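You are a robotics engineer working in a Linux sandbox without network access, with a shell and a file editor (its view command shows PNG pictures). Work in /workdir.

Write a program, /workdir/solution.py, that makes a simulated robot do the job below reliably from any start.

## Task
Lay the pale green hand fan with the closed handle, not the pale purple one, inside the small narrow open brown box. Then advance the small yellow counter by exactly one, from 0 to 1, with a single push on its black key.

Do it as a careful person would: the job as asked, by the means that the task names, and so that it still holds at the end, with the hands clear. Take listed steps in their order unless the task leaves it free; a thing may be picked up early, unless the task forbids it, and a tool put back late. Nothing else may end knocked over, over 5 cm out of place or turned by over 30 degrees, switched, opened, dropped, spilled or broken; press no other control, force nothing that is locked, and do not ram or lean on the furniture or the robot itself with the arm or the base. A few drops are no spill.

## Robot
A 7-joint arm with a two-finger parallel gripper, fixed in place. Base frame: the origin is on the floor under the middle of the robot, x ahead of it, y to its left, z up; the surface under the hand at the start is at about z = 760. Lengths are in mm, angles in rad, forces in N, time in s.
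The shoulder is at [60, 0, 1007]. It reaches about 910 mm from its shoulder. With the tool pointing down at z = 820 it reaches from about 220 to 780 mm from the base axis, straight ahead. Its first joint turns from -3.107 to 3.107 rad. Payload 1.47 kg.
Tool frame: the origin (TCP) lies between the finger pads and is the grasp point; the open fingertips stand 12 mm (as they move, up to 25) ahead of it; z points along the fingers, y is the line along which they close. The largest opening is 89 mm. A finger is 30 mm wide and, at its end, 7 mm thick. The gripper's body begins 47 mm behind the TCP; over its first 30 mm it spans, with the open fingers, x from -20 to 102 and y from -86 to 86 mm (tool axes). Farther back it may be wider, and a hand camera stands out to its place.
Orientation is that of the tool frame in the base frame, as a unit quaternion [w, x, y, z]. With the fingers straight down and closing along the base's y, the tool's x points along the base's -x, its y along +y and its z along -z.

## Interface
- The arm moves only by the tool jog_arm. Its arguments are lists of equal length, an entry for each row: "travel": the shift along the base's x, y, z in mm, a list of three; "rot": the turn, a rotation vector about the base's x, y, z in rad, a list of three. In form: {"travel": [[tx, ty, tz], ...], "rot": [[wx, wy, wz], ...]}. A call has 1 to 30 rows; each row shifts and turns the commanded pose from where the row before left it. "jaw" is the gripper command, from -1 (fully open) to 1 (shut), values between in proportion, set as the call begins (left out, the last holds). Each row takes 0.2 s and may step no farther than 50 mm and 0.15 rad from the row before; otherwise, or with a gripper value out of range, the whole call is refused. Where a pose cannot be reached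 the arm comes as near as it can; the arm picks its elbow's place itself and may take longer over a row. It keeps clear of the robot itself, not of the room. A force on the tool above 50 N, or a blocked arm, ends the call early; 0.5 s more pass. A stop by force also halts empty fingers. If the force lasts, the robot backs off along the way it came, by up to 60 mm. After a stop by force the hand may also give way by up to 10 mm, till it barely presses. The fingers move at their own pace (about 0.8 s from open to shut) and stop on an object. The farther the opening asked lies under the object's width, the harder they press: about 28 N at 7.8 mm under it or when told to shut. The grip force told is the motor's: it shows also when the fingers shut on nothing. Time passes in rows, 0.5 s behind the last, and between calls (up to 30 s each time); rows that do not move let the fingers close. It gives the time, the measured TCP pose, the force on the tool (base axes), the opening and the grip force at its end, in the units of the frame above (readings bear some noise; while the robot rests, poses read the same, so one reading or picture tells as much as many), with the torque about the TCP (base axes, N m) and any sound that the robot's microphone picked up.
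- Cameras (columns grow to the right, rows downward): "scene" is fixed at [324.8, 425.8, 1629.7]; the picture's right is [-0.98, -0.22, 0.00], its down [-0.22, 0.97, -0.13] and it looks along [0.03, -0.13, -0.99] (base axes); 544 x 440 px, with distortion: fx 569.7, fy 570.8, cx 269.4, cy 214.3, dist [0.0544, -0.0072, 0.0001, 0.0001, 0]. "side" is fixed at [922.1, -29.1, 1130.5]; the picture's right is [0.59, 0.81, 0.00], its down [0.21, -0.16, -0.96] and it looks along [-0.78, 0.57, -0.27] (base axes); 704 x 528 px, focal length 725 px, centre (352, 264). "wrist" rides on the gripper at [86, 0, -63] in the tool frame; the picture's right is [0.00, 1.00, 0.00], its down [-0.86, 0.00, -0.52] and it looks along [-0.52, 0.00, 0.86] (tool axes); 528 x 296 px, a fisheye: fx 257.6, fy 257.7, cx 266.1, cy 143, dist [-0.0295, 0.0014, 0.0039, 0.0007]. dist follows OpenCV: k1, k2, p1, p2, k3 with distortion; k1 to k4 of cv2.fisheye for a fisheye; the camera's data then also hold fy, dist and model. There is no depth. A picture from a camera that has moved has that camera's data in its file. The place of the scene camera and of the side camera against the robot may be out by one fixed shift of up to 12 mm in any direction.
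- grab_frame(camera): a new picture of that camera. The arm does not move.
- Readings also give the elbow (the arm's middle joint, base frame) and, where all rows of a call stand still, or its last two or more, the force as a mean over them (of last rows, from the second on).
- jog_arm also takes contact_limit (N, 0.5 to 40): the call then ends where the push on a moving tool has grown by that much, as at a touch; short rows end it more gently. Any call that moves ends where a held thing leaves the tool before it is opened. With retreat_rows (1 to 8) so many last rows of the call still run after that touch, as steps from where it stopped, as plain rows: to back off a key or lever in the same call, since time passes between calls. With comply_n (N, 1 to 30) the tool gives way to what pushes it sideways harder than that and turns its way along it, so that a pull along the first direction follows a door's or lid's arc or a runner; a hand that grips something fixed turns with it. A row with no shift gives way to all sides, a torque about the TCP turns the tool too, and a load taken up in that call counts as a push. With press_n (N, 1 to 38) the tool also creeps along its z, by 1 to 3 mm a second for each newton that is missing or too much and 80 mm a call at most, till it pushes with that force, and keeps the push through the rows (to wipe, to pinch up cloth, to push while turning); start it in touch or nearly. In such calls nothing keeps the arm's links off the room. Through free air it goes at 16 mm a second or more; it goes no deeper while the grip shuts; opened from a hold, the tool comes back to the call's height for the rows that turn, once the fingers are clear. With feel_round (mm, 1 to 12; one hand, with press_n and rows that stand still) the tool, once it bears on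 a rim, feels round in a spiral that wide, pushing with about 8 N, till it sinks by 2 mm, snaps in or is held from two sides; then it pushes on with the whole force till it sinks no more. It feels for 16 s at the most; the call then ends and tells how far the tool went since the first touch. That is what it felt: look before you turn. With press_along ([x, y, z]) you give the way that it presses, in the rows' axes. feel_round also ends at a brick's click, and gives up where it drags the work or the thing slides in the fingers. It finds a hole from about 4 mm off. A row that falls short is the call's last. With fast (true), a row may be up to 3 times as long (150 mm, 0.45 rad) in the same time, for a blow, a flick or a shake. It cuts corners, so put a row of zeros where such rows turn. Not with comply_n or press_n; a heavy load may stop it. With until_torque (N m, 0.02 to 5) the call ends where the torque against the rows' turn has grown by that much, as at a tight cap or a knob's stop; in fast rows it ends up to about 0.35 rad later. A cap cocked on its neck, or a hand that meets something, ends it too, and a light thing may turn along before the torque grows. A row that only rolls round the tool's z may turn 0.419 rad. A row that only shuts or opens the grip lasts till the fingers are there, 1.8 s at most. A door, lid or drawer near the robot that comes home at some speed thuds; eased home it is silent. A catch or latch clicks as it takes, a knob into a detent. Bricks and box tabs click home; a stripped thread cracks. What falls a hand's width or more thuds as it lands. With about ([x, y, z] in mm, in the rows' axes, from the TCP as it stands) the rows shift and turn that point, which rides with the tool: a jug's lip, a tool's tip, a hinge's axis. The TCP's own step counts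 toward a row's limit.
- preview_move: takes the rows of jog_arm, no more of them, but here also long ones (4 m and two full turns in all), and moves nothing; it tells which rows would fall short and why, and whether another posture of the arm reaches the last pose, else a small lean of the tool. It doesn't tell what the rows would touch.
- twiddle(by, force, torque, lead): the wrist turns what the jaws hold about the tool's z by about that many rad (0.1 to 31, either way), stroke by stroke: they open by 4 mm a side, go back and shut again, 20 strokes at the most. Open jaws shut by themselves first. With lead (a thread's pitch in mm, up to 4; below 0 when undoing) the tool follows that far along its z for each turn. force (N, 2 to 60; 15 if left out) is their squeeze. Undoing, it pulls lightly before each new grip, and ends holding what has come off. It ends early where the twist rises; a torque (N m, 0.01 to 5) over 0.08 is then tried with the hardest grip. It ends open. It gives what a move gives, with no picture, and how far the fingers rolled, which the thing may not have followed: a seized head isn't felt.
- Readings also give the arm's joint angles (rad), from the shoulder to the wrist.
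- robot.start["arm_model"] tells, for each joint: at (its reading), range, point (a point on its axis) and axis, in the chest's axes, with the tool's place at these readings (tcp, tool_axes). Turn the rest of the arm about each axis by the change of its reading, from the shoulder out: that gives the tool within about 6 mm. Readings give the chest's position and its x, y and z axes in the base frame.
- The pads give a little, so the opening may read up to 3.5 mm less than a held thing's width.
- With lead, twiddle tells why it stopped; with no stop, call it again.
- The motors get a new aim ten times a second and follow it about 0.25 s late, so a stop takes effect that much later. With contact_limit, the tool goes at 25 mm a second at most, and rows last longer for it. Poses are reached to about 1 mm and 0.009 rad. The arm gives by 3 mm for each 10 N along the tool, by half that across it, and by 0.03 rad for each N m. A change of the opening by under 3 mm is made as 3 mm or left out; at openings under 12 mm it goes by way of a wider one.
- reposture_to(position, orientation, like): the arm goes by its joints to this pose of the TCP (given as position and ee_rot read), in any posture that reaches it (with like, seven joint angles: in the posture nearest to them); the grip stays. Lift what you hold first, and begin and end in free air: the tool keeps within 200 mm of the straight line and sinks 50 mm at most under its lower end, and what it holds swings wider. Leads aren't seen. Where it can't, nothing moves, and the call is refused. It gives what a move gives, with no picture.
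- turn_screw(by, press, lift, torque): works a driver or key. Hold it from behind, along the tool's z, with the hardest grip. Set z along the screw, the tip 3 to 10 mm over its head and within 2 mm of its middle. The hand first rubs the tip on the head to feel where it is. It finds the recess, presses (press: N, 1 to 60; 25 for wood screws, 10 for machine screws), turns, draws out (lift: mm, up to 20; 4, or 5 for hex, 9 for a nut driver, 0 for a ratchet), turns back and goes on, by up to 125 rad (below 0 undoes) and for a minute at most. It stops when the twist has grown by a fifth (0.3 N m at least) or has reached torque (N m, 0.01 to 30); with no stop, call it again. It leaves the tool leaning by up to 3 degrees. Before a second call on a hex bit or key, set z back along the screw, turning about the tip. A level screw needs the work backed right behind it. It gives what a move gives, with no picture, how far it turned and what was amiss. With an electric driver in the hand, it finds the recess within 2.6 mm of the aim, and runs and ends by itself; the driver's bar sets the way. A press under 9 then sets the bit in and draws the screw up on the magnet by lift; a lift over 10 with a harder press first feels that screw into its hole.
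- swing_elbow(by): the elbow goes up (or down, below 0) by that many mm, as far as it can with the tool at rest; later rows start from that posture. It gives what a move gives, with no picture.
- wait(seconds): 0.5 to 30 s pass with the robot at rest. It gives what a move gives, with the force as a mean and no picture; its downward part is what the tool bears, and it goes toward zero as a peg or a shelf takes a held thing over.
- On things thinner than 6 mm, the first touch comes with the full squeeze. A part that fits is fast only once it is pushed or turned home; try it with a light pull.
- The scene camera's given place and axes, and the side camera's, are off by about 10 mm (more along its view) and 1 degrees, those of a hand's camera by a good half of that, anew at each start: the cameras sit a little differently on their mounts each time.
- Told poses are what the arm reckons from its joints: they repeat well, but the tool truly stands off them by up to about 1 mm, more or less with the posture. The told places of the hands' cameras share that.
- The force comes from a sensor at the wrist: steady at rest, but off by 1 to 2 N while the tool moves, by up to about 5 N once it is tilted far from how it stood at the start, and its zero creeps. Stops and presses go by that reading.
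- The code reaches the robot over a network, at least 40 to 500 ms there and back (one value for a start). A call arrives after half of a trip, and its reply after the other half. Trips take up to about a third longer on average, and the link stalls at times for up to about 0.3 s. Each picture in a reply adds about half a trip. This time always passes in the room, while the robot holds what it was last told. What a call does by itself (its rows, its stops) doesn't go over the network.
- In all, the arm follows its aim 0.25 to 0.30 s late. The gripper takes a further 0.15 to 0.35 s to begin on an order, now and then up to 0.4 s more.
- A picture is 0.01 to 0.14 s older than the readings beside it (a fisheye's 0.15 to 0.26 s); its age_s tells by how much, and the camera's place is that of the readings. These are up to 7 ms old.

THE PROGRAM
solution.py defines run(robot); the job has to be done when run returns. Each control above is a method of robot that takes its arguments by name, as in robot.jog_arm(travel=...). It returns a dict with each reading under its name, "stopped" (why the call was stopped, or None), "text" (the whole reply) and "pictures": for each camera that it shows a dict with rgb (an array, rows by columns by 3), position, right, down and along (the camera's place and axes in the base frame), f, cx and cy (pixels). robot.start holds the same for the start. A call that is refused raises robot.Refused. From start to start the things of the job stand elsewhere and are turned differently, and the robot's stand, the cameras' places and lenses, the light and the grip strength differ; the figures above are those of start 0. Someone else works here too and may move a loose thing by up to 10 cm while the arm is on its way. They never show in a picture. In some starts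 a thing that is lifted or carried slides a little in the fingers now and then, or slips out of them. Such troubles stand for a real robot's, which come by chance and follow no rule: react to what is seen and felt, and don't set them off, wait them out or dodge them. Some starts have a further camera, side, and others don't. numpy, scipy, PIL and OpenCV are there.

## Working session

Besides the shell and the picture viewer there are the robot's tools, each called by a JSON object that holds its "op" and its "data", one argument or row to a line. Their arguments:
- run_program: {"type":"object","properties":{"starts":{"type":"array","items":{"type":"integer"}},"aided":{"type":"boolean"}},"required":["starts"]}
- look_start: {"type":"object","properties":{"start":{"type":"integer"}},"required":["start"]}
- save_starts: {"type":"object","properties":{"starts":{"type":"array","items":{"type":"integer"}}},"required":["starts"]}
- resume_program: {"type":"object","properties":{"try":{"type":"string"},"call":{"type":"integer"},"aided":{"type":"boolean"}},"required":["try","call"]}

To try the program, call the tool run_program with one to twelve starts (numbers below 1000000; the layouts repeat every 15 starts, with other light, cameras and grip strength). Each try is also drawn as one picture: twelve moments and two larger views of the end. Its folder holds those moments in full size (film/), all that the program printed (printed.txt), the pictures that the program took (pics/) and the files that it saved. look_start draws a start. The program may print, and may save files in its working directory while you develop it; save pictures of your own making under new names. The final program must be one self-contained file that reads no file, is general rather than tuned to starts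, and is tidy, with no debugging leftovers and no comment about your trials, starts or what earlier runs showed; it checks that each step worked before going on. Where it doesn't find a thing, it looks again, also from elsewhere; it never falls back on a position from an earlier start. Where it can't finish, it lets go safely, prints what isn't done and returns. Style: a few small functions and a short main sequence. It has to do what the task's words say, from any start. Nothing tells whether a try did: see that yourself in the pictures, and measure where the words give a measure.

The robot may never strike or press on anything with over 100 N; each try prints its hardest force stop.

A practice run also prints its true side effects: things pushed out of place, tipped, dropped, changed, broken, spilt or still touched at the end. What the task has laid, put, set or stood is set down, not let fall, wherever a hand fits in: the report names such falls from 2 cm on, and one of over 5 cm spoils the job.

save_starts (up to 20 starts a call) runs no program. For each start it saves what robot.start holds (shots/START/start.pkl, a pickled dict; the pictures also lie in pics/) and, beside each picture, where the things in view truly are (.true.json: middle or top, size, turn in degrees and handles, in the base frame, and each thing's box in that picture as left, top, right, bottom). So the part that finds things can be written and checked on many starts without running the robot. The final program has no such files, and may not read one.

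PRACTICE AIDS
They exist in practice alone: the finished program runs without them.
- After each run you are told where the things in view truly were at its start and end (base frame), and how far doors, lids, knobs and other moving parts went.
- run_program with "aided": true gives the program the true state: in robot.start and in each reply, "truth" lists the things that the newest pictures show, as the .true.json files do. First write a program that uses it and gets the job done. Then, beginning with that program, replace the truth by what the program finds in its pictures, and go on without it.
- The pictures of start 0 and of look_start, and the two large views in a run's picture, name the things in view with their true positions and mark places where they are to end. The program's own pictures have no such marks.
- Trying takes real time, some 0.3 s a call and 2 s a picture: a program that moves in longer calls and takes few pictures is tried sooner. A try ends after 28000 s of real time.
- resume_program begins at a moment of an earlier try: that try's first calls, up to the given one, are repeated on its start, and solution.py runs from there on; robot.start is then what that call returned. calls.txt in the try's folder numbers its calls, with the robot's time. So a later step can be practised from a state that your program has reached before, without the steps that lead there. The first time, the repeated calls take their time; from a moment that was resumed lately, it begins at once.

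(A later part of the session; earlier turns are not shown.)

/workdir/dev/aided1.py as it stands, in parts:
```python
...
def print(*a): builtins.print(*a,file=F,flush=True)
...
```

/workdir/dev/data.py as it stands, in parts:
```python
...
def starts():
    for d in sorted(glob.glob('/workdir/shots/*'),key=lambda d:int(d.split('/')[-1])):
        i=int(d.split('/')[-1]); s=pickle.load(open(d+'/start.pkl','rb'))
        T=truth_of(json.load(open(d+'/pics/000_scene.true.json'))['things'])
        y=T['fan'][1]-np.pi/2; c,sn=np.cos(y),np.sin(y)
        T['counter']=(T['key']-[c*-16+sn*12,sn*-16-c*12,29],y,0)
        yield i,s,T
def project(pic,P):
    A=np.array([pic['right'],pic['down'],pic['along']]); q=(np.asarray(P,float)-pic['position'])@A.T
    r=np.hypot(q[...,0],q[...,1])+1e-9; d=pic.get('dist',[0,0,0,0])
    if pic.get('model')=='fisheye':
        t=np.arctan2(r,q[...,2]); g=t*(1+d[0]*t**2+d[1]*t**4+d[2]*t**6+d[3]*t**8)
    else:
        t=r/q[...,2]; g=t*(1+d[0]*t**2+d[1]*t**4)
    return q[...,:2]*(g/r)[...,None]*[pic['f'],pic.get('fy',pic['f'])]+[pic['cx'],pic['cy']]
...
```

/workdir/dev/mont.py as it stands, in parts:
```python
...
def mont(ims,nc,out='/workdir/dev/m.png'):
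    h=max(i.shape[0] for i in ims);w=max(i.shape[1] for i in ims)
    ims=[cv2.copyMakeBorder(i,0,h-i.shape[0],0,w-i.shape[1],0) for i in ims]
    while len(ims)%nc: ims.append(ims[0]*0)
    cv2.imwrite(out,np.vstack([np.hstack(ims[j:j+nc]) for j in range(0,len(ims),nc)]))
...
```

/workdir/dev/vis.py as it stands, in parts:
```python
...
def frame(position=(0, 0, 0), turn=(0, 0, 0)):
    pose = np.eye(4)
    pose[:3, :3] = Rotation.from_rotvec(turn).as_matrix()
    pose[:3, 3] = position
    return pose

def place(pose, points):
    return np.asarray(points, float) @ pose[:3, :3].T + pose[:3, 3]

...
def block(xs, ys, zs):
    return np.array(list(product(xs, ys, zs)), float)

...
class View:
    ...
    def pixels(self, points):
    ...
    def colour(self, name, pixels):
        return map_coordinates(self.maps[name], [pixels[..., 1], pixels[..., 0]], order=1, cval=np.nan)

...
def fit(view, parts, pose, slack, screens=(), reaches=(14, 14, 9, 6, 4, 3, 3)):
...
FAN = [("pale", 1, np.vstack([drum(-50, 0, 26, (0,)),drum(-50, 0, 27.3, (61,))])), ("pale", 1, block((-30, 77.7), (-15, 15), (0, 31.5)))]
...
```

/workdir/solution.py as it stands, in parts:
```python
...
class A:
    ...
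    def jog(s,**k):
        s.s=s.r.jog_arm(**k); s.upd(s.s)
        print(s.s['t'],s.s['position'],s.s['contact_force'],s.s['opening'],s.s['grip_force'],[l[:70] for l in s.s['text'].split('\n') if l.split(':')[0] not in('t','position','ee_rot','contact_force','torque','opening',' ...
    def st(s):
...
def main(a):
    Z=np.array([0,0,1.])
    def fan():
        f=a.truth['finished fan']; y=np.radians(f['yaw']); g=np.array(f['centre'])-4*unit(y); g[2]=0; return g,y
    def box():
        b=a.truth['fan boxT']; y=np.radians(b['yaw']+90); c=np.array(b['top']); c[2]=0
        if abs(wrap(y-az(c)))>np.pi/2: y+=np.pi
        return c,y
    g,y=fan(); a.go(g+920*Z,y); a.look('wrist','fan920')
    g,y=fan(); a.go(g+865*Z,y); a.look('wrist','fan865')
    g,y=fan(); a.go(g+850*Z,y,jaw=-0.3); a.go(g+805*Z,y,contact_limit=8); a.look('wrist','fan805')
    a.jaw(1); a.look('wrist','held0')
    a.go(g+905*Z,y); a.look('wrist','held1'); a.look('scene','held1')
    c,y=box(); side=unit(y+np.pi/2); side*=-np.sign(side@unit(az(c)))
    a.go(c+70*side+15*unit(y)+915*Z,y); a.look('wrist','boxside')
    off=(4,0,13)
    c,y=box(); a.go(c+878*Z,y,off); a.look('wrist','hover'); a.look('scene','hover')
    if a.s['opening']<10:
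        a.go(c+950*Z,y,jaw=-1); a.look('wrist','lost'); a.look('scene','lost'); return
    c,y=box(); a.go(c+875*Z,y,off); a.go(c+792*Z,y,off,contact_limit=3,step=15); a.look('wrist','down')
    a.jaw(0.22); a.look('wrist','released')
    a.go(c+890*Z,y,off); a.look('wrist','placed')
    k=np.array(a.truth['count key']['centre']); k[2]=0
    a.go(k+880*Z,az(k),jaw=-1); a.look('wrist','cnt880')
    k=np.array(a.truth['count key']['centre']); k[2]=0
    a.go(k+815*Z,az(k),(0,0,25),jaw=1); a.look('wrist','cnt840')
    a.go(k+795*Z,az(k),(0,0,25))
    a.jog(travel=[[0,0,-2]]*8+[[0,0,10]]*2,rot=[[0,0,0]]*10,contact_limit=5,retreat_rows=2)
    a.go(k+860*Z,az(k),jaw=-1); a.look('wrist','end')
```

View /workdir/dev/m.png

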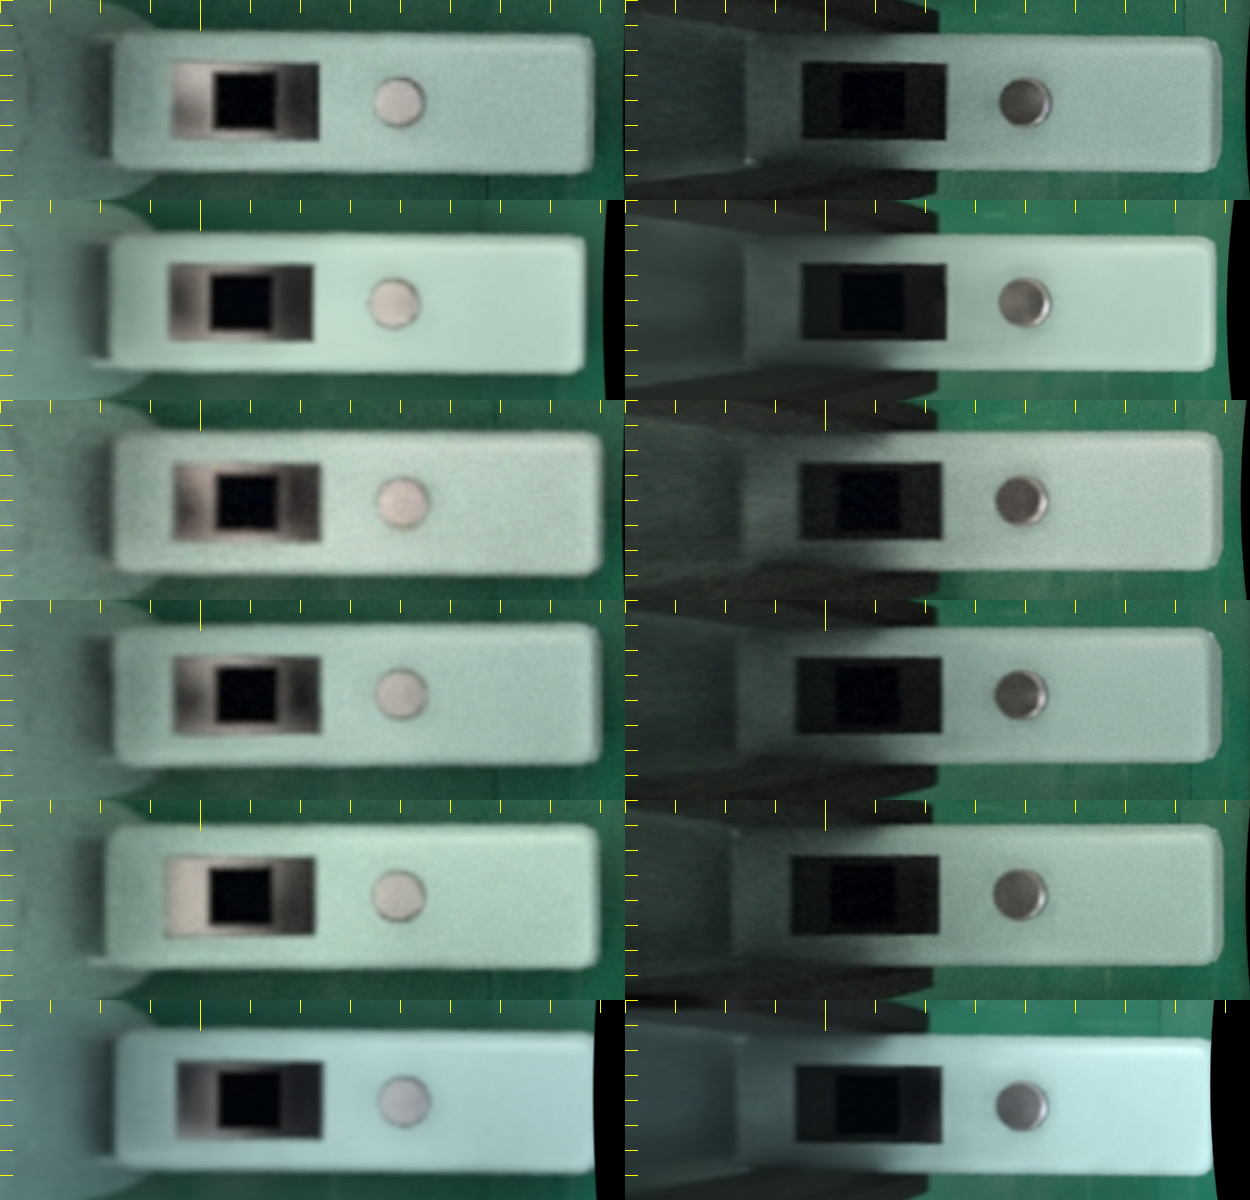

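```bash
cd /workdir/dev; cat > t5.py <<'EOF'
from data import *
from vis import *
import warnings; warnings.simplefilter('ignore')
np.set_printoptions(precision=3,suppress=True,linewidth=200)
R=pickle.load(open('t3.pkl','rb'))
rows=[]
for r in R:
    if r[1]=='fan' and r[4]>.8:
        k=1 if r[5]<45 else 0 if (r[7][0]>650 and r[7][1]<400) else None
        if k is not None: rows.append((k,0,r[0],np.nanmedian(r[8]['a']),np.nanmedian(r[8]['b']),r[9][0],r[9][1],r[9][2]))
for i,s,T in starts():
    v=View(s['pictures']['wrist'])
    l=np.log(cv2.GaussianBlur(v.picture['rgb'].astype(np.float32),(0,0),.6)+4); v.maps['a']=l[...,1]-(l[...,0]+l[...,2])/2; v.maps['b']=l[...,0]-l[...,2]; v.maps['g']=l[...,1]
    mat=(v.maps['a']>.3)&(v.maps['b']<-.15); m=[np.median(v.maps[k][mat]) for k in 'abg']
    try: P,q=fit(v,FAN,frame(T['fan'][0],(0,0,T['fan'][1])),[20,20,10,1e-3,1e-3,.3])
    except Exception: continue
    px=v.pixels(place(P,block(np.arange(48,73,3),(-8,-4,0,4,8),(32,))))
    if q>.7 and np.nanmean(v.colour('pale',px))>.9: rows.append((1,1,i,np.nanmedian(v.colour('a',px)),np.nanmedian(v.colour('b',px)),*m))
A=np.array(rows); A=A[~np.isnan(A).any(1)]
for cam in(0,1):
    g=A[(A[:,0]==1)&(A[:,1]==cam)]; print(cam,len(g),np.percentile(g[:,3],[0,2,10,50,100]),g[:,3].std(),'mat',np.percentile(g[:,5],[0,50,100]))
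g=A[A[:,0]==1]; p=A[A[:,0]==0]
for cols in([5],[4,5],[4,5,6]):
    X=np.c_[g[:,cols],np.ones(len(g))]; c=np.linalg.lstsq(X,g[:,3],rcond=None)[0]; r=g[:,3]-X@c; rp=p[:,3]-np.c_[p[:,cols],np.ones(len(p))]@c
    print(cols,c,r.std(),r.min(),'purple',rp.mean(),rp.std(),rp.max())
print(g[np.argsort(g[:,3])[:8]]); print(p[np.argsort(-p[:,3])[:5]])
EOF
python t5.py
```

```text
0 95 [0.039 0.064 0.072 0.089 0.12 ] 0.01381628692073879 mat [0.469 0.509 0.577]
1 83 [0.043 0.051 0.061 0.084 0.109] 0.01468703036448862 mat [0.47  0.509 0.566]
[5] [ 0.396 -0.117] 0.012692632798896226 -0.04126170527203819 purple -0.11740571237660354 0.00913814465121254 -0.10735491214867741
[4, 5] [-0.058  0.407 -0.13 ] 0.012259097886361354 -0.03836191367577427 purple -0.11358397823207826 0.010328562753914911 -0.0980034633321745
[4, 5, 6] [-0.475  0.634  0.364 -0.083] 0.008554766861104627 -0.023887043319882673 purple -0.09534025088514678 0.009439616715502972 -0.07869498270036976
[[ 1.     0.    72.     0.039 -0.077  0.479 -0.542  5.005]
 [ 1.     1.    72.     0.043 -0.077  0.51  -0.594  4.756]
 [ 1.     1.    31.     0.047 -0.104  0.493 -0.734  5.013]
 [ 1.     1.    84.     0.053 -0.001  0.515 -0.458  4.889]
 [ 1.     1.    77.     0.054 -0.196  0.478 -0.682  4.571]
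 [ 1.     1.    60.     0.056 -0.109  0.494 -0.561  4.979]
 [ 1.     0.    25.     0.06  -0.062  0.489 -0.529  4.616]
 [ 1.     1.    14.     0.06  -0.13   0.5   -0.608  4.948]]
[[ 0.     0.    92.    -0.008 -0.024  0.55  -0.565  4.746]
 [ 0.     0.    62.    -0.016 -0.054  0.535 -0.572  4.649]
 [ 0.     0.    39.    -0.016 -0.106  0.547 -0.688  4.801]
 [ 0.     0.     4.    -0.019 -0.067  0.519 -0.561  4.878]
 [ 0.     0.    82.    -0.02  -0.045  0.523 -0.558  4.67 ]]
```

```bash
cd /workdir/dev; cat > sol.py <<'EOF'
"""Lay the pale green hand fan in the open box, then push the counter's black key once.

Each thing is modelled as a few convex solids of known size and colour. It is found by matching its
footprint to a picture and placed by fitting its outline. The fixed camera gives rough places; every
touch is aimed with the wrist camera. Lengths are in mm and poses are 4x4 matrices in the base frame.
"""
from collections import namedtuple
from itertools import product

import cv2
import numpy as np
from numpy.linalg import inv, norm
from scipy.ndimage import gaussian_filter1d, map_coordinates
from scipy.spatial import ConvexHull
from scipy.spatial.transform import Rotation

UP = np.array([0.0, 0.0, 1.0])
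SHOULDER = np.array([60.0, 0.0, 1007.0])
BENCH = 760.0
REACH = 860.0  # things are looked for this far from the shoulder's axis
CELL = 4  # grid of the footprint search
TRIES = 5


class Setback(Exception):
    """A step did not work out."""


# ---------------------------------------------------------------- geometry

def frame(position=(0, 0, 0), turn=(0, 0, 0)):
    pose = np.eye(4)
    pose[:3, :3] = Rotation.from_rotvec(turn).as_matrix()
    pose[:3, 3] = position
    return pose


def place(pose, points=(0, 0, 0)):
    return np.asarray(points, float) @ pose[:3, :3].T + pose[:3, 3]


def heading(pose):
    return np.arctan2(pose[1, 0], pose[0, 0])


def bearing(point):
    return np.arctan2(point[1] - SHOULDER[1], point[0] - SHOULDER[0])


def direction(angle):
    return np.array([np.cos(angle), np.sin(angle), 0])


def wrap(angle, period=2 * np.pi):
    return (angle + period / 2) % period - period / 2


def block(xs, ys, zs):
    return np.array(list(product(xs, ys, zs)), float)


def drum(x, y, radius, zs):
    return np.array([(x, y, z) + radius * direction(a) for a in np.arange(32) * np.pi / 16 for z in zs])


# ---------------------------------------------------------------- the things

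# A part shows its colour inside its outline, or with sign -1 only around it.
Part = namedtuple("Part", "colour corners sign", defaults=[1])
# The spots must show one of the mark colours; that tells a thing from its look-alikes.
Thing = namedtuple("Thing", "name parts spots marks target")

FAN = Thing("green fan",
            [Part("pale", block((-30, 77.7), (-15, 15), (0, 32))), Part("pale", drum(-50, 0, 26.8, (0, 62)))],
            block(range(48, 73, 3), range(-8, 9, 4), [32]), ["mint"], (0, 0, 0))
BOX = Thing("open box", [Part("brown", block((-88, 88), (-37, 37), (0, 69.5)))],
            block(range(-75, 76, 10), range(-25, 26, 10), [69]), ["brown", "mint", "black"], (0, 0, 0))
COUNTER = Thing("counter",
                [Part("yellow", np.vstack([block((-40, 40), (-24, 24), (1, 20)), block((-36, 36), (-28, 28), (1, 20))])),
                 Part("yellow", drum(-16, -12, 10.2, (22, 28.5)), -1), Part("red", drum(25, -12, 6, (22, 28)))],
                block((23, 25, 27), (-14, -12, -10), [28]), ["red"], (-16, -12, 0))
HANDLE = [Part("pale", block((-15, 77.7), (-14.7, 14.7), (0, 32))),
          Part("pale", block((-5.5, 23.5), (-7.6, 7.6), [34]), -1)]
FAN_MIDDLE, BOX_FLOOR, KEY_TOP, GRASP_HEIGHT, CARRY_HEIGHT = 32, 4, 29, 45, 125


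def fingers(opening):
    """The ends of both fingers in the tool frame; they swing forward as they shut."""
    tip = np.sqrt(55 ** 2 - (opening / 2 - 8.9) ** 2) - 29.2
    layers = ((11, 7, tip), (15, 7, tip - 1), (15, 9, tip - 40))
    return [Part("black", np.vstack([block((-x, x), side * (opening / 2 + np.array([0.5, y])), [z])
                                     for x, y, z in layers])) for side in (-1, 1)]


# ---------------------------------------------------------------- seeing

def ramp(value, zero, one):
    return np.clip((value - zero) / (one - zero), 0, 1)


def colour_maps(rgb):
    """How well each pixel fits each colour, from 0 to 1, with the green bench mat as the reference."""
    red, green, blue = np.moveaxis(np.log(cv2.GaussianBlur(rgb.astype(np.float32), (0, 0), 0.6) + 4), -1, 0)
    greenness, warmth = green - (red + blue) / 2, red - blue
    mat = (greenness > 0.3) & (warmth < -0.15)
    mat_green, mat_greenness = (np.median(green[mat]), np.median(greenness[mat])) if mat.any() else (4.8, 0.5)
    light = np.exp(green - mat_green)
    pale = ramp(greenness, 0.45, 0.2) * ramp(warmth, 0.35, 0.1) * ramp(light, 0.3, 0.6)
    return {
        "pale": pale,
        "mint": pale * ramp(greenness - 0.4 * mat_greenness, -0.21, -0.17) * ramp(warmth, -0.45, -0.35)
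        * ramp(light, 0.7, 1),
        "brown": ramp(red - green, -0.45, 0.15) * ramp(warmth, 0, 0.35) * ramp(greenness, 0.4, 0.25)
        * ramp(light, 0.1, 0.3),
        "yellow": ramp(warmth, 0.1, 1) * ramp(greenness, 0.05, 0.3),
        "red": ramp(red - green, 0.2, 0.8),
        "black": ramp(light, 0.7, 0.25),
    }


def told_camera(picture):
    pose = frame(picture["position"])
    pose[:3, :3] = np.transpose([picture["right"], picture["down"], picture["along"]])
    return pose


class View:
    """A picture with its camera's pose. Colours are NaN where nothing can be seen."""

    def __init__(self, picture):
        self.picture, self.camera, self.maps = picture, told_camera(picture), colour_maps(picture["rgb"])

    def rays(self, points):
        local = place(inv(self.camera), points)
        return local[..., :2] / np.maximum(local[..., 2:], 1)

    def pixels(self, points):
        picture, rays = self.picture, self.rays(points)
        slope, k = norm(rays, axis=-1, keepdims=True) + 1e-9, picture.get("dist", np.zeros(4))
        if picture.get("model") == "fisheye":
            bend = np.arctan(slope) / slope * np.polyval([k[3], k[2], k[1], k[0], 1], np.arctan(slope) ** 2)
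        else:
            bend = np.polyval([k[1], k[0], 1], np.minimum(slope, 1) ** 2)
        return rays * bend * [picture["f"], picture.get("fy", picture["f"])] + [picture["cx"], picture["cy"]]

    def colour(self, name, pixels):
        return map_coordinates(self.maps[name], [pixels[..., 1], pixels[..., 0]], order=1, cval=np.nan)

    def outline(self, solid):
        """Points along a convex solid's silhouette, and its outward normals in the picture."""
        corners = solid[ConvexHull(self.rays(solid)).vertices]
        corners = np.vstack([corners, corners[0]])
        way = np.r_[0, np.cumsum(norm(np.diff(corners, axis=0), axis=1))]
        points, ahead = (np.transpose([np.interp(np.arange(0.5, way[-1] - 0.5, 1.5) + d, way, c) for c in corners.T])
                         for d in (0, 0.1))
        tangents = self.pixels(ahead) - self.pixels(points)
        return points, tangents[:, ::-1] * [1, -1] / norm(tangents, axis=1, keepdims=True)

    def blank(self, parts, pose):
        """Marks what these parts hide as unseen."""
        mask = np.zeros(self.picture["rgb"].shape[:2], np.uint8)
        for part in parts:
            points, normals = self.outline(place(pose, part.corners))
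            cv2.fillPoly(mask, [np.round(self.pixels(points) + 2 * normals).astype(np.int32)], 1)
        for values in self.maps.values():
            values[mask > 0] = np.nan


def edges(view, parts, pose, reach):
    """Outline points and normals, with the offset (pixels) and the contrast of the colour edge near each."""
    steps, found = np.arange(-reach - 1, reach + 1.1, 0.5), []
    for part in parts:
        points, normals = view.outline(place(pose, part.corners))
        profile = part.sign * view.colour(part.colour, view.pixels(points)[:, None] + normals[:, None] * steps[:, None])
        seen = ~np.isnan(profile[:, np.abs(steps) <= 3]).any(1)
        for other in parts:
            if other is not part and other.colour == part.colour and other.sign == part.sign == 1:
                sides = ConvexHull(view.rays(place(pose, other.corners))).equations
                seen &= (view.rays(points) @ sides[:, :2].T + sides[:, 2]).max(1) > 0.012
        drop = np.nan_to_num(-5 * gaussian_filter1d(profile[seen], 1.6, axis=1, order=1, mode="nearest", truncate=3))
        best = (drop * (1 - 0.3 * (steps / reach) ** 2)).argmax(1)
        found.append((points[seen], normals[seen], steps[best], drop[np.arange(len(best)), best]))
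    return [np.concatenate(column) for column in zip(*found)]


def fit(view, parts, pose, slack):
    """Moves the pose, within about the slack along and around its axes, till the outline lies on the edges.

    Returns the pose and the share of the outline that matches, with each side of it counting alike.
    """
    stiffness, moved = 1 / np.square(slack), np.zeros(6)
    pixels_per_mm = view.picture["f"] / norm(place(pose, parts[0].corners.mean(0)) - place(view.camera))
    for reach in np.maximum(np.round(np.array([10, 8, 5, 3, 2, 1, 1]) * pixels_per_mm), 3):
        points, normals, miss, contrast = edges(view, parts, pose, reach)
        if len(points) < 60:
            return pose, 0
        local, here = place(inv(pose), points), view.pixels(points)
        slopes = np.transpose([((view.pixels(place(pose @ frame(e[:3], e[3:]), local)) - here) * normals).sum(1) / 1e-4
                               for e in np.eye(6) * 1e-4])
        step = np.zeros(6)
        for width in reach * np.array([1, 0.5, 0.25, 0.25]):
            weight = 0.3 * ramp(contrast, 0.1, 0.5) / (1 + ((miss - slopes @ step) / width) ** 2) ** 2
            step = np.linalg.solve(slopes.T * weight @ slopes + np.diag(stiffness),
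                                   slopes.T @ (weight * miss) - stiffness * moved)
        pose, moved = pose @ frame(step[:3], step[3:]), moved + step
    matches = (contrast > 0.25) & (np.abs(miss) <= 2)
    side = np.round(np.arctan2(normals[:, 1], normals[:, 0]) / (np.pi / 2)).astype(int) % 4
    weight = 1 / np.maximum(np.bincount(side), 20)[side]
    return pose, np.average(matches, weights=weight)


def footprint(thing, yaw):
    """A kernel that weighs the thing's footprint against a ring around it."""
    mask = np.zeros((61, 61), np.uint8)
    for part in thing.parts:
        corners = place(frame(turn=yaw * UP), part.corners)[:, :2] / CELL + 30
        cv2.fillConvexPoly(mask, cv2.convexHull(np.round(corners * 16).astype(np.int32)), 1, shift=4)
    core = cv2.erode(mask, cv2.getStructuringElement(cv2.MORPH_CROSS, (3, 3)))
    ring = cv2.dilate(mask, cv2.getStructuringElement(cv2.MORPH_ELLIPSE, (7, 7))) - mask
    return (core / core.sum() - ring / ring.sum()).astype(np.float32)


def guesses(view, thing, centre, radius):
    """The upright poses within the radius at which the thing's footprint matches best."""
    span = np.arange(-radius - 120, radius + 121, CELL)
    x, y = np.meshgrid(centre[0] + span, centre[1] + span)
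    body = thing.parts[0]
    layers = [view.colour(body.colour, view.pixels(np.dstack([x, y, np.full(x.shape, BENCH + z)])))
              for z in (0, body.corners[:, 2].max())]
    plan = np.nan_to_num(layers, nan=0.5).min(0).astype(np.float32)
    yaws = np.radians(np.arange(0, 360, 10))
    scores = np.array([cv2.filter2D(plan, -1, footprint(thing, yaw)) for yaw in yaws])
    best = scores.max(0) * (np.hypot(x - centre[0], y - centre[1]) <= radius)
    for _ in range(12):
        cell = np.unravel_index(best.argmax(), best.shape)
        if best[cell] < 0.25:
            return
        for turn in (0, np.pi):
            yield frame((x[cell], y[cell], BENCH), (yaws[scores[:, cell[0], cell[1]].argmax()] + turn) * UP)
        best *= np.hypot(x - x[cell], y - y[cell]) > 50


def locate(view, thing, near=None):
    """The thing's pose, looked for around an earlier pose or else everywhere in reach; None if not seen."""
    if near is None:
        starts = guesses(view, thing, SHOULDER, REACH)
    else:
        starts = [frame((*near[:2, 3], BENCH), heading(near) * UP), *guesses(view, thing, place(near), 160)]
    best, needed = None, 0.6
    for start in starts:
        pose, quality = fit(view, thing.parts, start, (20, 20, 3, 0.002, 0.002, 0.3))
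        marked = np.max([view.colour(c, view.pixels(place(pose, thing.spots))) for c in thing.marks], 0)
        if quality > needed and np.nansum(marked) > 0.7 * max(np.isfinite(marked).sum(), 4):
            best, needed = pose, quality + 0.03
    return best


# ---------------------------------------------------------------- the arm

def tool_pose(point, yaw, offset):
    """Fingers down with the offset at the point, leaning outward only as far as the arm's reach demands."""
    for lean in np.radians(np.arange(0, 30, 0.25)):
        pose = (frame(point, lean * direction(bearing(point) - np.pi / 2)) @ frame(turn=yaw * UP)
                @ frame(turn=(np.pi, 0, 0)) @ frame(-offset))
        x, y, z = place(inv(pose), SHOULDER)
        if np.hypot(z + 247, np.hypot(x, y) - 76) < 641:
            break
    return pose


class Arm:
    """The robot with its last reading, the places of the things, and the pose of the fan in its fingers."""

    def __init__(self, robot):
        self.robot, self.reading, self.held = robot, robot.start, None
        self.mount, self.mount_quality = inv(self.pose) @ told_camera(robot.start["pictures"]["wrist"]), 0.5
        scene = View(robot.start["pictures"]["scene"])
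        self.places = {thing.name: locate(scene, thing) for thing in (FAN, BOX, COUNTER)}

    @property
    def pose(self):
        return frame(self.reading["position"], Rotation.from_quat(np.roll(self.reading["ee_rot"], -1)).as_rotvec())

    @property
    def offset(self):
        """The point of the tool frame that moves steer: the middle of the held fan, or else the TCP."""
        return np.zeros(3) if self.held is None else place(self.held, FAN_MIDDLE * UP)

    @property
    def point(self):
        return place(self.pose, self.offset)

    def note(self, reading):
        self.reading = reading
        if self.held is not None and (reading["opening"] < 20 or "left the tool" in str(reading["stopped"])):
            self.places[FAN.name], self.held = self.pose @ self.held, None
            raise Setback("the fan slipped out of the fingers")

    def open_to(self, opening):
        self.note(self.robot.jog_arm(travel=[[0, 0, 0]], rot=[[0, 0, 0]], jaw=1 - opening / 44.5))

    def move(self, goal, yaw, step=35, rebound=0, **options):
        """A straight move. With a contact_limit it ends at a touch, and rises by the rebound at once."""
        pose, start, roll = self.pose, self.point, self.reading["joint angles"][6]
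        twist = wrap(heading(pose) - bearing(start) + roll) - roll
        turn = wrap(yaw - bearing(goal)) - twist + wrap(bearing(goal) - bearing(start))
        count = int(max(norm(goal - start) / step, abs(turn) / 0.12)) + 1
        path = [pose] + [tool_pose(start + t * (goal - start), heading(pose) + t * turn, self.offset)
                         for t in np.arange(1, count + 1) / count]
        if rebound:
            path.append(frame(rebound * UP) @ path[-1])
            options["retreat_rows"] = 1
        travel = [(place(b) - place(a)).tolist() for a, b in zip(path, path[1:])]
        rot = [Rotation.from_matrix((b @ inv(a))[:3, :3]).as_rotvec().tolist() for a, b in zip(path, path[1:])]
        for row in range(0, len(travel), 30):
            self.note(self.robot.jog_arm(travel=travel[row:row + 30], rot=rot[row:row + 30], **options))
            if self.reading["stopped"]:
                break
        if "contact_limit" not in options and norm(self.point - goal) > 10:
            raise Setback("the arm did not get where it was sent")

    def rise(self, height):
        self.move(self.point + max(BENCH + height - self.point[2], 0) * UP, heading(self.pose))

    def look(self, camera="wrist"):
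        """A fresh view. The open fingers in it correct the camera's mount; a held fan in it, the hold."""
        self.note(self.robot.wait(seconds=0.5))
        view = View(self.robot.grab_frame(camera=camera)["pictures"][camera])
        if camera != "wrist":
            return view
        ends = fingers(self.reading["opening"])
        if self.reading["opening"] > 80:
            seen, quality = fit(view, ends, self.pose, (6, 6, 6, 0.008, 0.008, 0.008))
            if quality > self.mount_quality:
                self.mount, self.mount_quality = inv(seen) @ view.camera, quality
        view.camera = self.pose @ self.mount
        view.blank(ends, self.pose)
        if self.held is not None:
            fits = [fit(view, HANDLE, self.pose @ self.held @ frame((slide, 0, 0)), (10, 1, 3, 0.01, 0.1, 0.01))
                    for slide in (0, -12, 12)]
            seen, quality = max(fits, key=lambda found: found[1])
            if quality < 0.45:
                raise Setback("the fan does not sit right in the fingers")
            self.held = inv(self.pose) @ seen
            view.blank(FAN.parts, seen)
        return view


# ---------------------------------------------------------------- the job

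def search(arm, thing):
    """A rough pose from the fixed camera, or else from a sweep of the empty hand over the bench."""
    pose = locate(arm.look("scene"), thing)
    for angle in sorted(np.radians([-25, 25, 75]), key=lambda a: abs(a - bearing(arm.point))):
        if pose is None and arm.held is None:
            arm.move(SHOULDER + 450 * direction(angle) + 50 * UP, angle + 2.8)
            pose = locate(arm.look(), thing)
            pose = locate(arm.look("scene"), thing) if pose is None else pose
    if pose is None:
        raise Setback(f"the {thing.name} was not found")
    return pose


def approach(arm, thing, stations):
    """Looks at the thing from each station (ahead, height, tolerance), and starts over if it is not as expected.

    Returns its pose and the last view.
    """
    for _ in range(TRIES):
        for ahead, height, tolerance in stations:
            expected = search(arm, thing) if arm.places[thing.name] is None else arm.places[thing.name]
            target, yaw = place(expected, thing.target), heading(expected)
            if thing is not FAN:
                yaw = bearing(target) + (wrap(yaw - bearing(target), np.pi) if thing is BOX else 0)
            arm.move(target + ahead * direction(yaw) + (BENCH + height - target[2]) * UP, yaw)
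            view = arm.look()
            seen = arm.places[thing.name] = locate(view, thing, expected)
            if seen is None or norm((seen - expected)[:2, 3]) > tolerance:
                break
        else:
            return seen, view
    raise Setback(f"the {thing.name} could not be placed exactly")


def is_packed(arm):
    """Looks into the box: does the fan lie on its floor?"""
    arm.open_to(89)
    box, view = approach(arm, BOX, [(20, 170, 40)])
    fan = locate(view, FAN, box)
    if fan is None:
        return False
    inside = inv(box) @ fan
    return norm(place(inside) - BOX_FLOOR * UP) < 18 and abs(wrap(heading(inside), np.pi)) < 0.2


def pick_up(arm):
    """Takes the fan by the top of its handle, so that the hand stays above the box's rim. Returns where it lay."""
    fan, _ = approach(arm, FAN, [(15, 135, 40), (0, 90, 8)])
    grasp = np.r_[fan[:2, 3], BENCH + GRASP_HEIGHT]
    arm.move(grasp + 48 * UP, heading(fan), jaw=1 - 44 / 44.5)
    arm.move(grasp, heading(fan), contact_limit=6)
    if arm.point[2] > grasp[2] + 8:
        raise Setback("the fingers met something above the fan")
    arm.open_to(0)
    if not 25 < arm.reading["opening"] < 33:
        raise Setback("the fingers missed the fan's handle")
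    arm.held = inv(arm.pose) @ frame(grasp - GRASP_HEIGHT * UP, heading(fan) * UP)
    arm.rise(CARRY_HEIGHT)


def lower(arm, spot, floor, force):
    """Lowers the held fan along the spot's axis till it touches. Tells whether it came down to the floor."""
    yaw = heading(arm.pose) + wrap(heading(spot) - heading(arm.pose), np.pi)
    rest = np.r_[spot[:2, 3], BENCH + floor + FAN_MIDDLE]
    arm.move(np.r_[rest[:2], arm.point[2]], yaw)
    arm.move(rest - 8 * UP, yaw, step=15, contact_limit=force)
    return arm.point[2] < rest[2] + 15


def release(arm):
    arm.places[FAN.name], arm.held = arm.pose @ arm.held, None
    arm.open_to(35)


def lay_in_box(arm):
    box, _ = approach(arm, BOX, [(15, CARRY_HEIGHT, 8)])
    if not lower(arm, box, BOX_FLOOR, 3):
        raise Setback("the fan met something on its way into the box")
    release(arm)


def clear(arm):
    """Ends with an empty hand above everything; a fan still held is set down where it was picked up."""
    try:
        if arm.held is not None:
            arm.rise(CARRY_HEIGHT)
            lower(arm, arm.places[FAN.name], 0, 5)
            release(arm)
    except Setback as reason:
        print("While putting the fan back:", reason)
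    if arm.held is None:
        if 5 < arm.reading["opening"] < 33:
            arm.open_to(35)
        arm.rise(CARRY_HEIGHT + 15)


def pack_fan(arm):
    for tries_left in reversed(range(TRIES + 1)):
        if is_packed(arm):
            return
        if not tries_left:
            raise Setback("the fan does not lie in the box")
        try:
            pick_up(arm)
            lay_in_box(arm)
        except Setback as reason:
            print("Setback:", reason)
        clear(arm)


def count_one(arm):
    """Pushes the black key once; it only pushes anew if the counter was moved away from under the fingers."""
    arm.move(arm.point - 100 * direction(bearing(arm.point)), heading(arm.pose))  # clear of the tall things behind
    pushed = None
    for _ in range(TRIES):
        counter, _ = approach(arm, COUNTER, [(15, 135, 40), (0, 90, 8)])
        key = np.r_[place(counter, COUNTER.target)[:2], BENCH + KEY_TOP]
        if pushed is not None and norm(key - pushed) < 10:
            break
        arm.move(key + 62 * UP, heading(arm.pose))
        arm.open_to(0)
        arm.move(key + 11 * UP, heading(arm.pose), step=2, rebound=20, contact_limit=5)
        if "click" in str(arm.reading.get("heard")):
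            return
        pushed = key
        clear(arm)
        arm.open_to(89)
    raise Setback("the key gave no click, so the count is not sure")


def run(robot):
    arm = Arm(robot)
    left = ["lay the fan in the box", "advance the counter"]
    try:
        for step in (pack_fan, count_one):
            step(arm)
            left.pop(0)
    except (Setback, robot.Refused) as reason:
        print(f"Not done: {'; '.join(left)} ({reason}).")
    clear(arm)
EOF
cat > harness.py <<'EOF'


# ======== dev harness ========
import pickle as _pk, time as _time
_F = open("trace.txt", "w")
def _p(*a): print(*a, file=_F, flush=True)
_STD = ('t','position','ee_rot','contact_force','torque','opening','grip_force','joint angles','elbow','chest position','chest axes','mean force','text','truth','pictures','taken')
def _tr(g):
    out = []
    for t in g.get('truth', []):
        if t['name'] == 'finished fan' and t is g['truth'][0]: out.append(('fan', t['centre'], t['yaw'], t['tilt']))
        if 'top' in t: out.append(('box', t['top'], t['yaw']))
        if t['name'] == 'count key': out.append(('key', t['centre']))
    return out
class _Wrap:
    def __init__(s, r): s.r, s.start, s.Refused, s.log, s.n = r, r.start, r.Refused, [], 0
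    def __getattr__(s, name):
        def call(**k):
            g = getattr(s.r, name)(**k); s.n += 1; s.log.append((name, k, g))
            extra = {a: b for a, b in g.items() if a not in _STD and b and 'allow' not in a}
            if name == 'grab_frame': _p(s.n, 'pic', k['camera'], _tr(g))
            elif name != 'wait' or extra: _p(s.n, name, len(k.get('travel', [])), {a: round(b, 2) for a, b in k.items() if a not in ('travel', 'rot')}, g['t'], g['position'], g['contact_force'], g['opening'], extra)
            return g
        return call
_locate, _fit, _run, _look = locate, fit, run, Arm.look
_Q = []
def fit(*a):
    p, q = _fit(*a); _Q.append((p, q)); return p, q
def locate(view, thing, near=None):
    _Q.clear(); t = _time.time(); p = _locate(view, thing, near)
    qs = [round(float(q), 2) for pp, q in _Q if pp is p]
    _p('   locate', thing.name, None if p is None else (np.round(place(p, thing.target), 1).tolist(), round(float(np.degrees(heading(p))), 1)), qs, 'all', sorted([round(float(q), 2) for _, q in _Q])[::-1][:5], round(_time.time() - t, 1))
    return p
def _look2(s, camera="wrist"):
    _Q.clear()
    try: return _look(s, camera)
    finally:
        if s.held is not None and _Q:
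            h = s.held @ frame(turn=(np.pi, 0, 0)); _p('   held', np.round(s.offset, 1).tolist(), np.round(np.degrees(Rotation.from_matrix(h[:3, :3]).as_rotvec()), 1).tolist(), [round(float(q), 2) for _, q in _Q])
        elif _Q: _p('   mount', np.round(s.mount[:3, 3], 1).tolist(), round(float(_Q[0][1]), 2))
Arm.look = _look2
def run(robot):
    w = _Wrap(robot)
    _p('start', _tr(robot.start))
    try: _run(w)
    finally: _pk.dump((robot.start, w.log), open('log.pkl', 'wb'))
EOF
cat sol.py harness.py > ../solution.py
cat > t6.py <<'EOF'
from data import starts
from sol import *
import time,pickle,sol
from multiprocessing import Pool
cv2.setNumThreads(1)
def one(a):
    i,s,T=a; out=[]
    v=View(s['pictures']['scene'])
    for o,th in dict(fan=FAN,box=BOX,counter=COUNTER).items():
        P=locate(v,th)
        if P is None: out.append((i,o,999,0,0)); continue
        d=norm(P[:2,3]-T[o][0][:2]); dy=np.degrees(wrap(heading(P)-T[o][1],np.pi if o=='box' else 2*np.pi))
        out.append((i,o,d,dy,fit(v,th.parts,P,(20,20,3,.002,.002,.3))[1]))
    return out
t=time.time()
with Pool(2) as p: R=sum(p.map(one,list(starts())),[])
print(time.time()-t)
for o in('fan','box','counter'):
    A=np.array([r[2:] for r in R if r[1]==o]); print(o,np.percentile(abs(A),[0,5,50,95,100],axis=0).round(2).T.tolist())
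print([r for r in R if r[2]>45 or abs(r[3])>4])
EOF
OMP_NUM_THREADS=1 python t6.py
```

```text
72.45122528076172
fan [[1.35, 3.25, 13.33, 29.72, 585.21], [0.03, 0.06, 0.53, 1.6, 3.05], [0.72, 0.75, 0.92, 1.0, 1.0]]
box [[1.79, 3.2, 13.25, 28.41, 34.06], [0.0, 0.04, 0.45, 1.12, 2.46], [0.73, 0.81, 1.0, 1.0, 1.0]]
counter [[0.85, 2.88, 14.0, 30.04, 37.58], [0.01, 0.07, 0.45, 1.55, 2.48], [0.95, 0.99, 1.0, 1.0, 1.0]]
[(50, 'fan', np.float64(585.2073362044979), np.float64(-3.0457151692628015), np.float64(0.8788160833953834))]
```

```bash
cd /workdir/dev; cat > draw.py <<'EOF'
import cv2, numpy as np
from sol import *
def overlay(view,items,sc=2,base=None):
    im=view.picture['rgb'][...,::-1] if base is None else np.dstack([(np.nan_to_num(view.maps[base],nan=.5)*255).astype(np.uint8)]*3)
    im=cv2.resize(np.ascontiguousarray(im),None,fx=sc,fy=sc,interpolation=cv2.INTER_CUBIC)
    for parts,pose in items:
        if pose is None: continue
        pts,n,miss,con=edges(view,parts,pose,3)
        for p,m,c in zip(view.pixels(pts),miss,con):
            q=(p+.5)*sc-.5
            cv2.circle(im,(int(round(q[0])),int(round(q[1]))),1,(255,0,255) if (c>0.25 and abs(m)<=2) else (0,0,255),-1)
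    return im
EOF
python -c "
from data import starts
from sol import *
from draw import overlay; from mont import mont
for i,s,T in starts():
    if i==50:
        v=View(s['pictures']['scene']); P=locate(v,FAN); print(P)
        for g in guesses(v,FAN,SHOULDER,REACH):
            p,q=fit(v,FAN.parts,g,(20,20,3,.002,.002,.3)); print(place(p).round(),round(q,2),np.nanmean(v.colour('mint',v.pixels(place(p,FAN.spots)))).round(2))
        mont([overlay(v,[(FAN.parts,P)],1.5),overlay(v,[],1.5,'mint')],2)
" 2>&1 | grep -v Warn
```

```text
[[ 7.43678475e-01 -6.68537453e-01  1.23250297e-05  4.15991381e+01]
 [ 6.68537453e-01  7.43678475e-01  1.54949246e-05  6.13752502e+02]
 [-1.95247967e-05 -3.28349793e-06  1.00000000e+00  7.60258258e+02]
 [ 0.00000000e+00  0.00000000e+00  0.00000000e+00  1.00000000e+00]]
[527. 698. 760.] 0.45 0.04
[544. 718. 761.] 0.46 0.02
[571. 343. 761.] 0.75 1.0
[575. 345. 760.] 0.51 0.79
[497. 667. 760.] 0.45 0.04
[510. 680. 761.] 0.44 0.03
[455. 626. 760.] 0.53 0.03
[458. 626. 760.] 0.5 0.0
[567. 635. 760.] 0.29 0.0
[576. 631. 760.] 0.42 0.27
[373. 625. 760.] 0.48 0.0
[371. 625. 760.] 0.43 0.0
[781. 366. 760.] 0.48 0.01
[784. 368. 760.] 0.51 0.02
[359.   6. 760.] 0.44 0.0
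[358.  13. 760.] 0.41 0.0
[164. 645. 760.] 0.26 0.13
[156. 642. 760.] 0.35 0.17
[ 46. 619. 760.] 0.87 0.22
[ 42. 614. 760.] 0.89 1.0
[166. 112. 760.] 0.38 0.0
[166. 112. 760.] 0.35 0.0
[279. -53. 760.] 0.46 0.0
[265. -53. 760.] 0.31 0.04
```

View /workdir/dev/m.png

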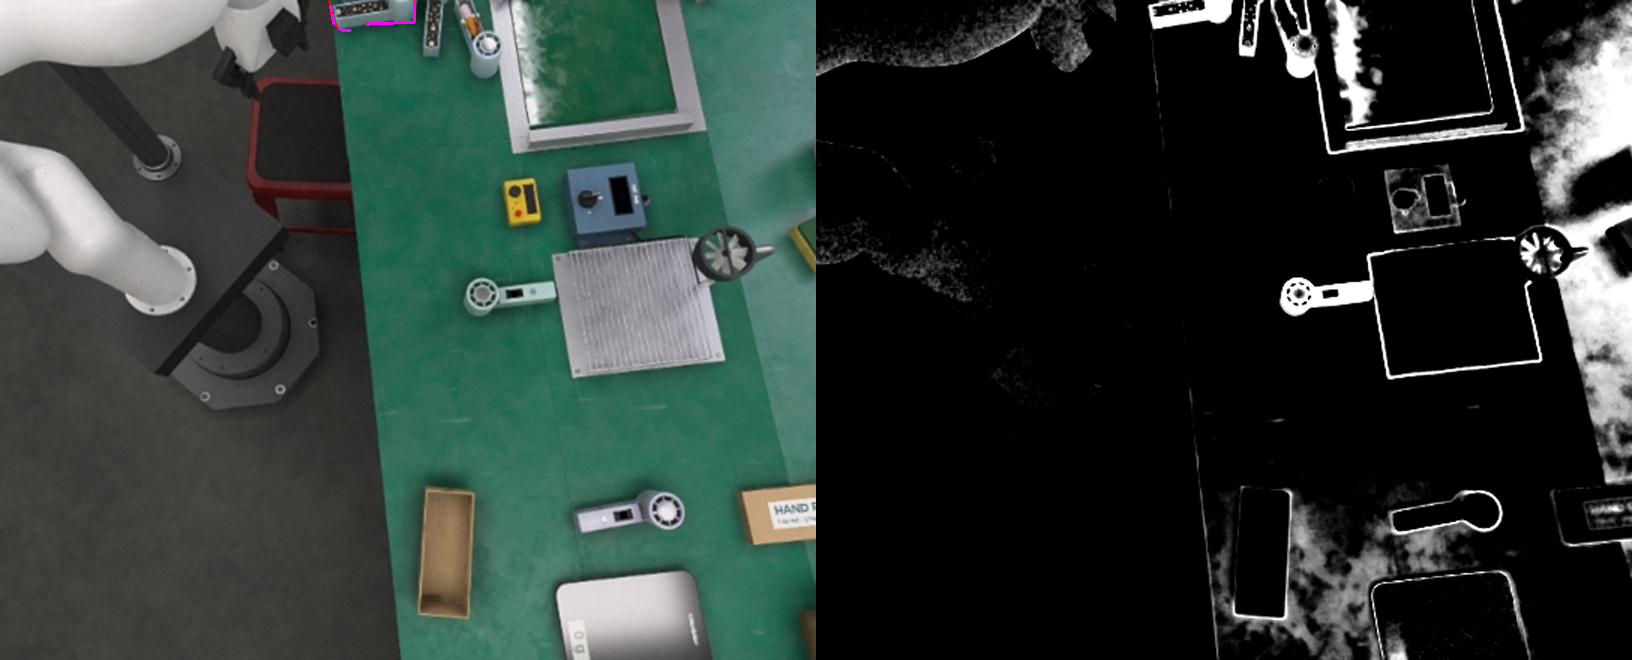

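```bash
cd /workdir/dev; python - <<'EOF'
s=open('sol.py').read()
s=s.replace('block(range(48, 73, 3), range(-8, 9, 4), [32]), ["mint"]','block((-13, -10, 28, 31, 48, 54, 60, 66, 72), range(-8, 9, 4), [33]), ["mint"]')
s=s.replace('''        if quality > needed and np.nansum(marked) > 0.7 * max(np.isfinite(marked).sum(), 4):
''','''        counted = len(marked) if near is None else max(np.isfinite(marked).sum(), 4)
        if quality > needed and np.nansum(marked) > 0.75 * counted:
''')
s=s.replace("block(range(-75, 76, 10), range(-25, 26, 10), [69])","block(range(-75, 76, 10), range(-32, 33, 8), [69])")
open('sol.py','w').write(s)
s=open('t6.py').read()
s=s.replace("fit(v,th.parts,P,(20,20,3,.002,.002,.3))[1]))","fit(v,th.parts,P,(20,20,3,.002,.002,.3))[1],np.nanmean(np.max([v.colour(c,v.pixels(place(P,th.spots))) for c in th.marks],0))))").replace("999,0,0","999,0,0,0")
open('t6.py','w').write(s)
EOF
OMP_NUM_THREADS=1 python t6.py; cat sol.py harness.py > ../solution.py
```

```text
72.65753555297852
fan [[1.35, 3.25, 13.25, 28.74, 36.68], [0.03, 0.06, 0.51, 1.54, 2.21], [0.72, 0.75, 0.92, 1.0, 1.0], [0.96, 1.0, 1.0, 1.0, 1.0]]
box [[1.79, 3.2, 13.25, 28.41, 34.06], [0.0, 0.04, 0.45, 1.12, 2.46], [0.73, 0.81, 1.0, 1.0, 1.0], [0.91, 0.98, 1.0, 1.0, 1.0]]
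counter [[0.85, 2.88, 14.0, 30.04, 37.58], [0.01, 0.07, 0.45, 1.55, 2.48], [0.95, 0.99, 1.0, 1.0, 1.0], [0.84, 0.88, 1.0, 1.0, 1.0]]
[]
```

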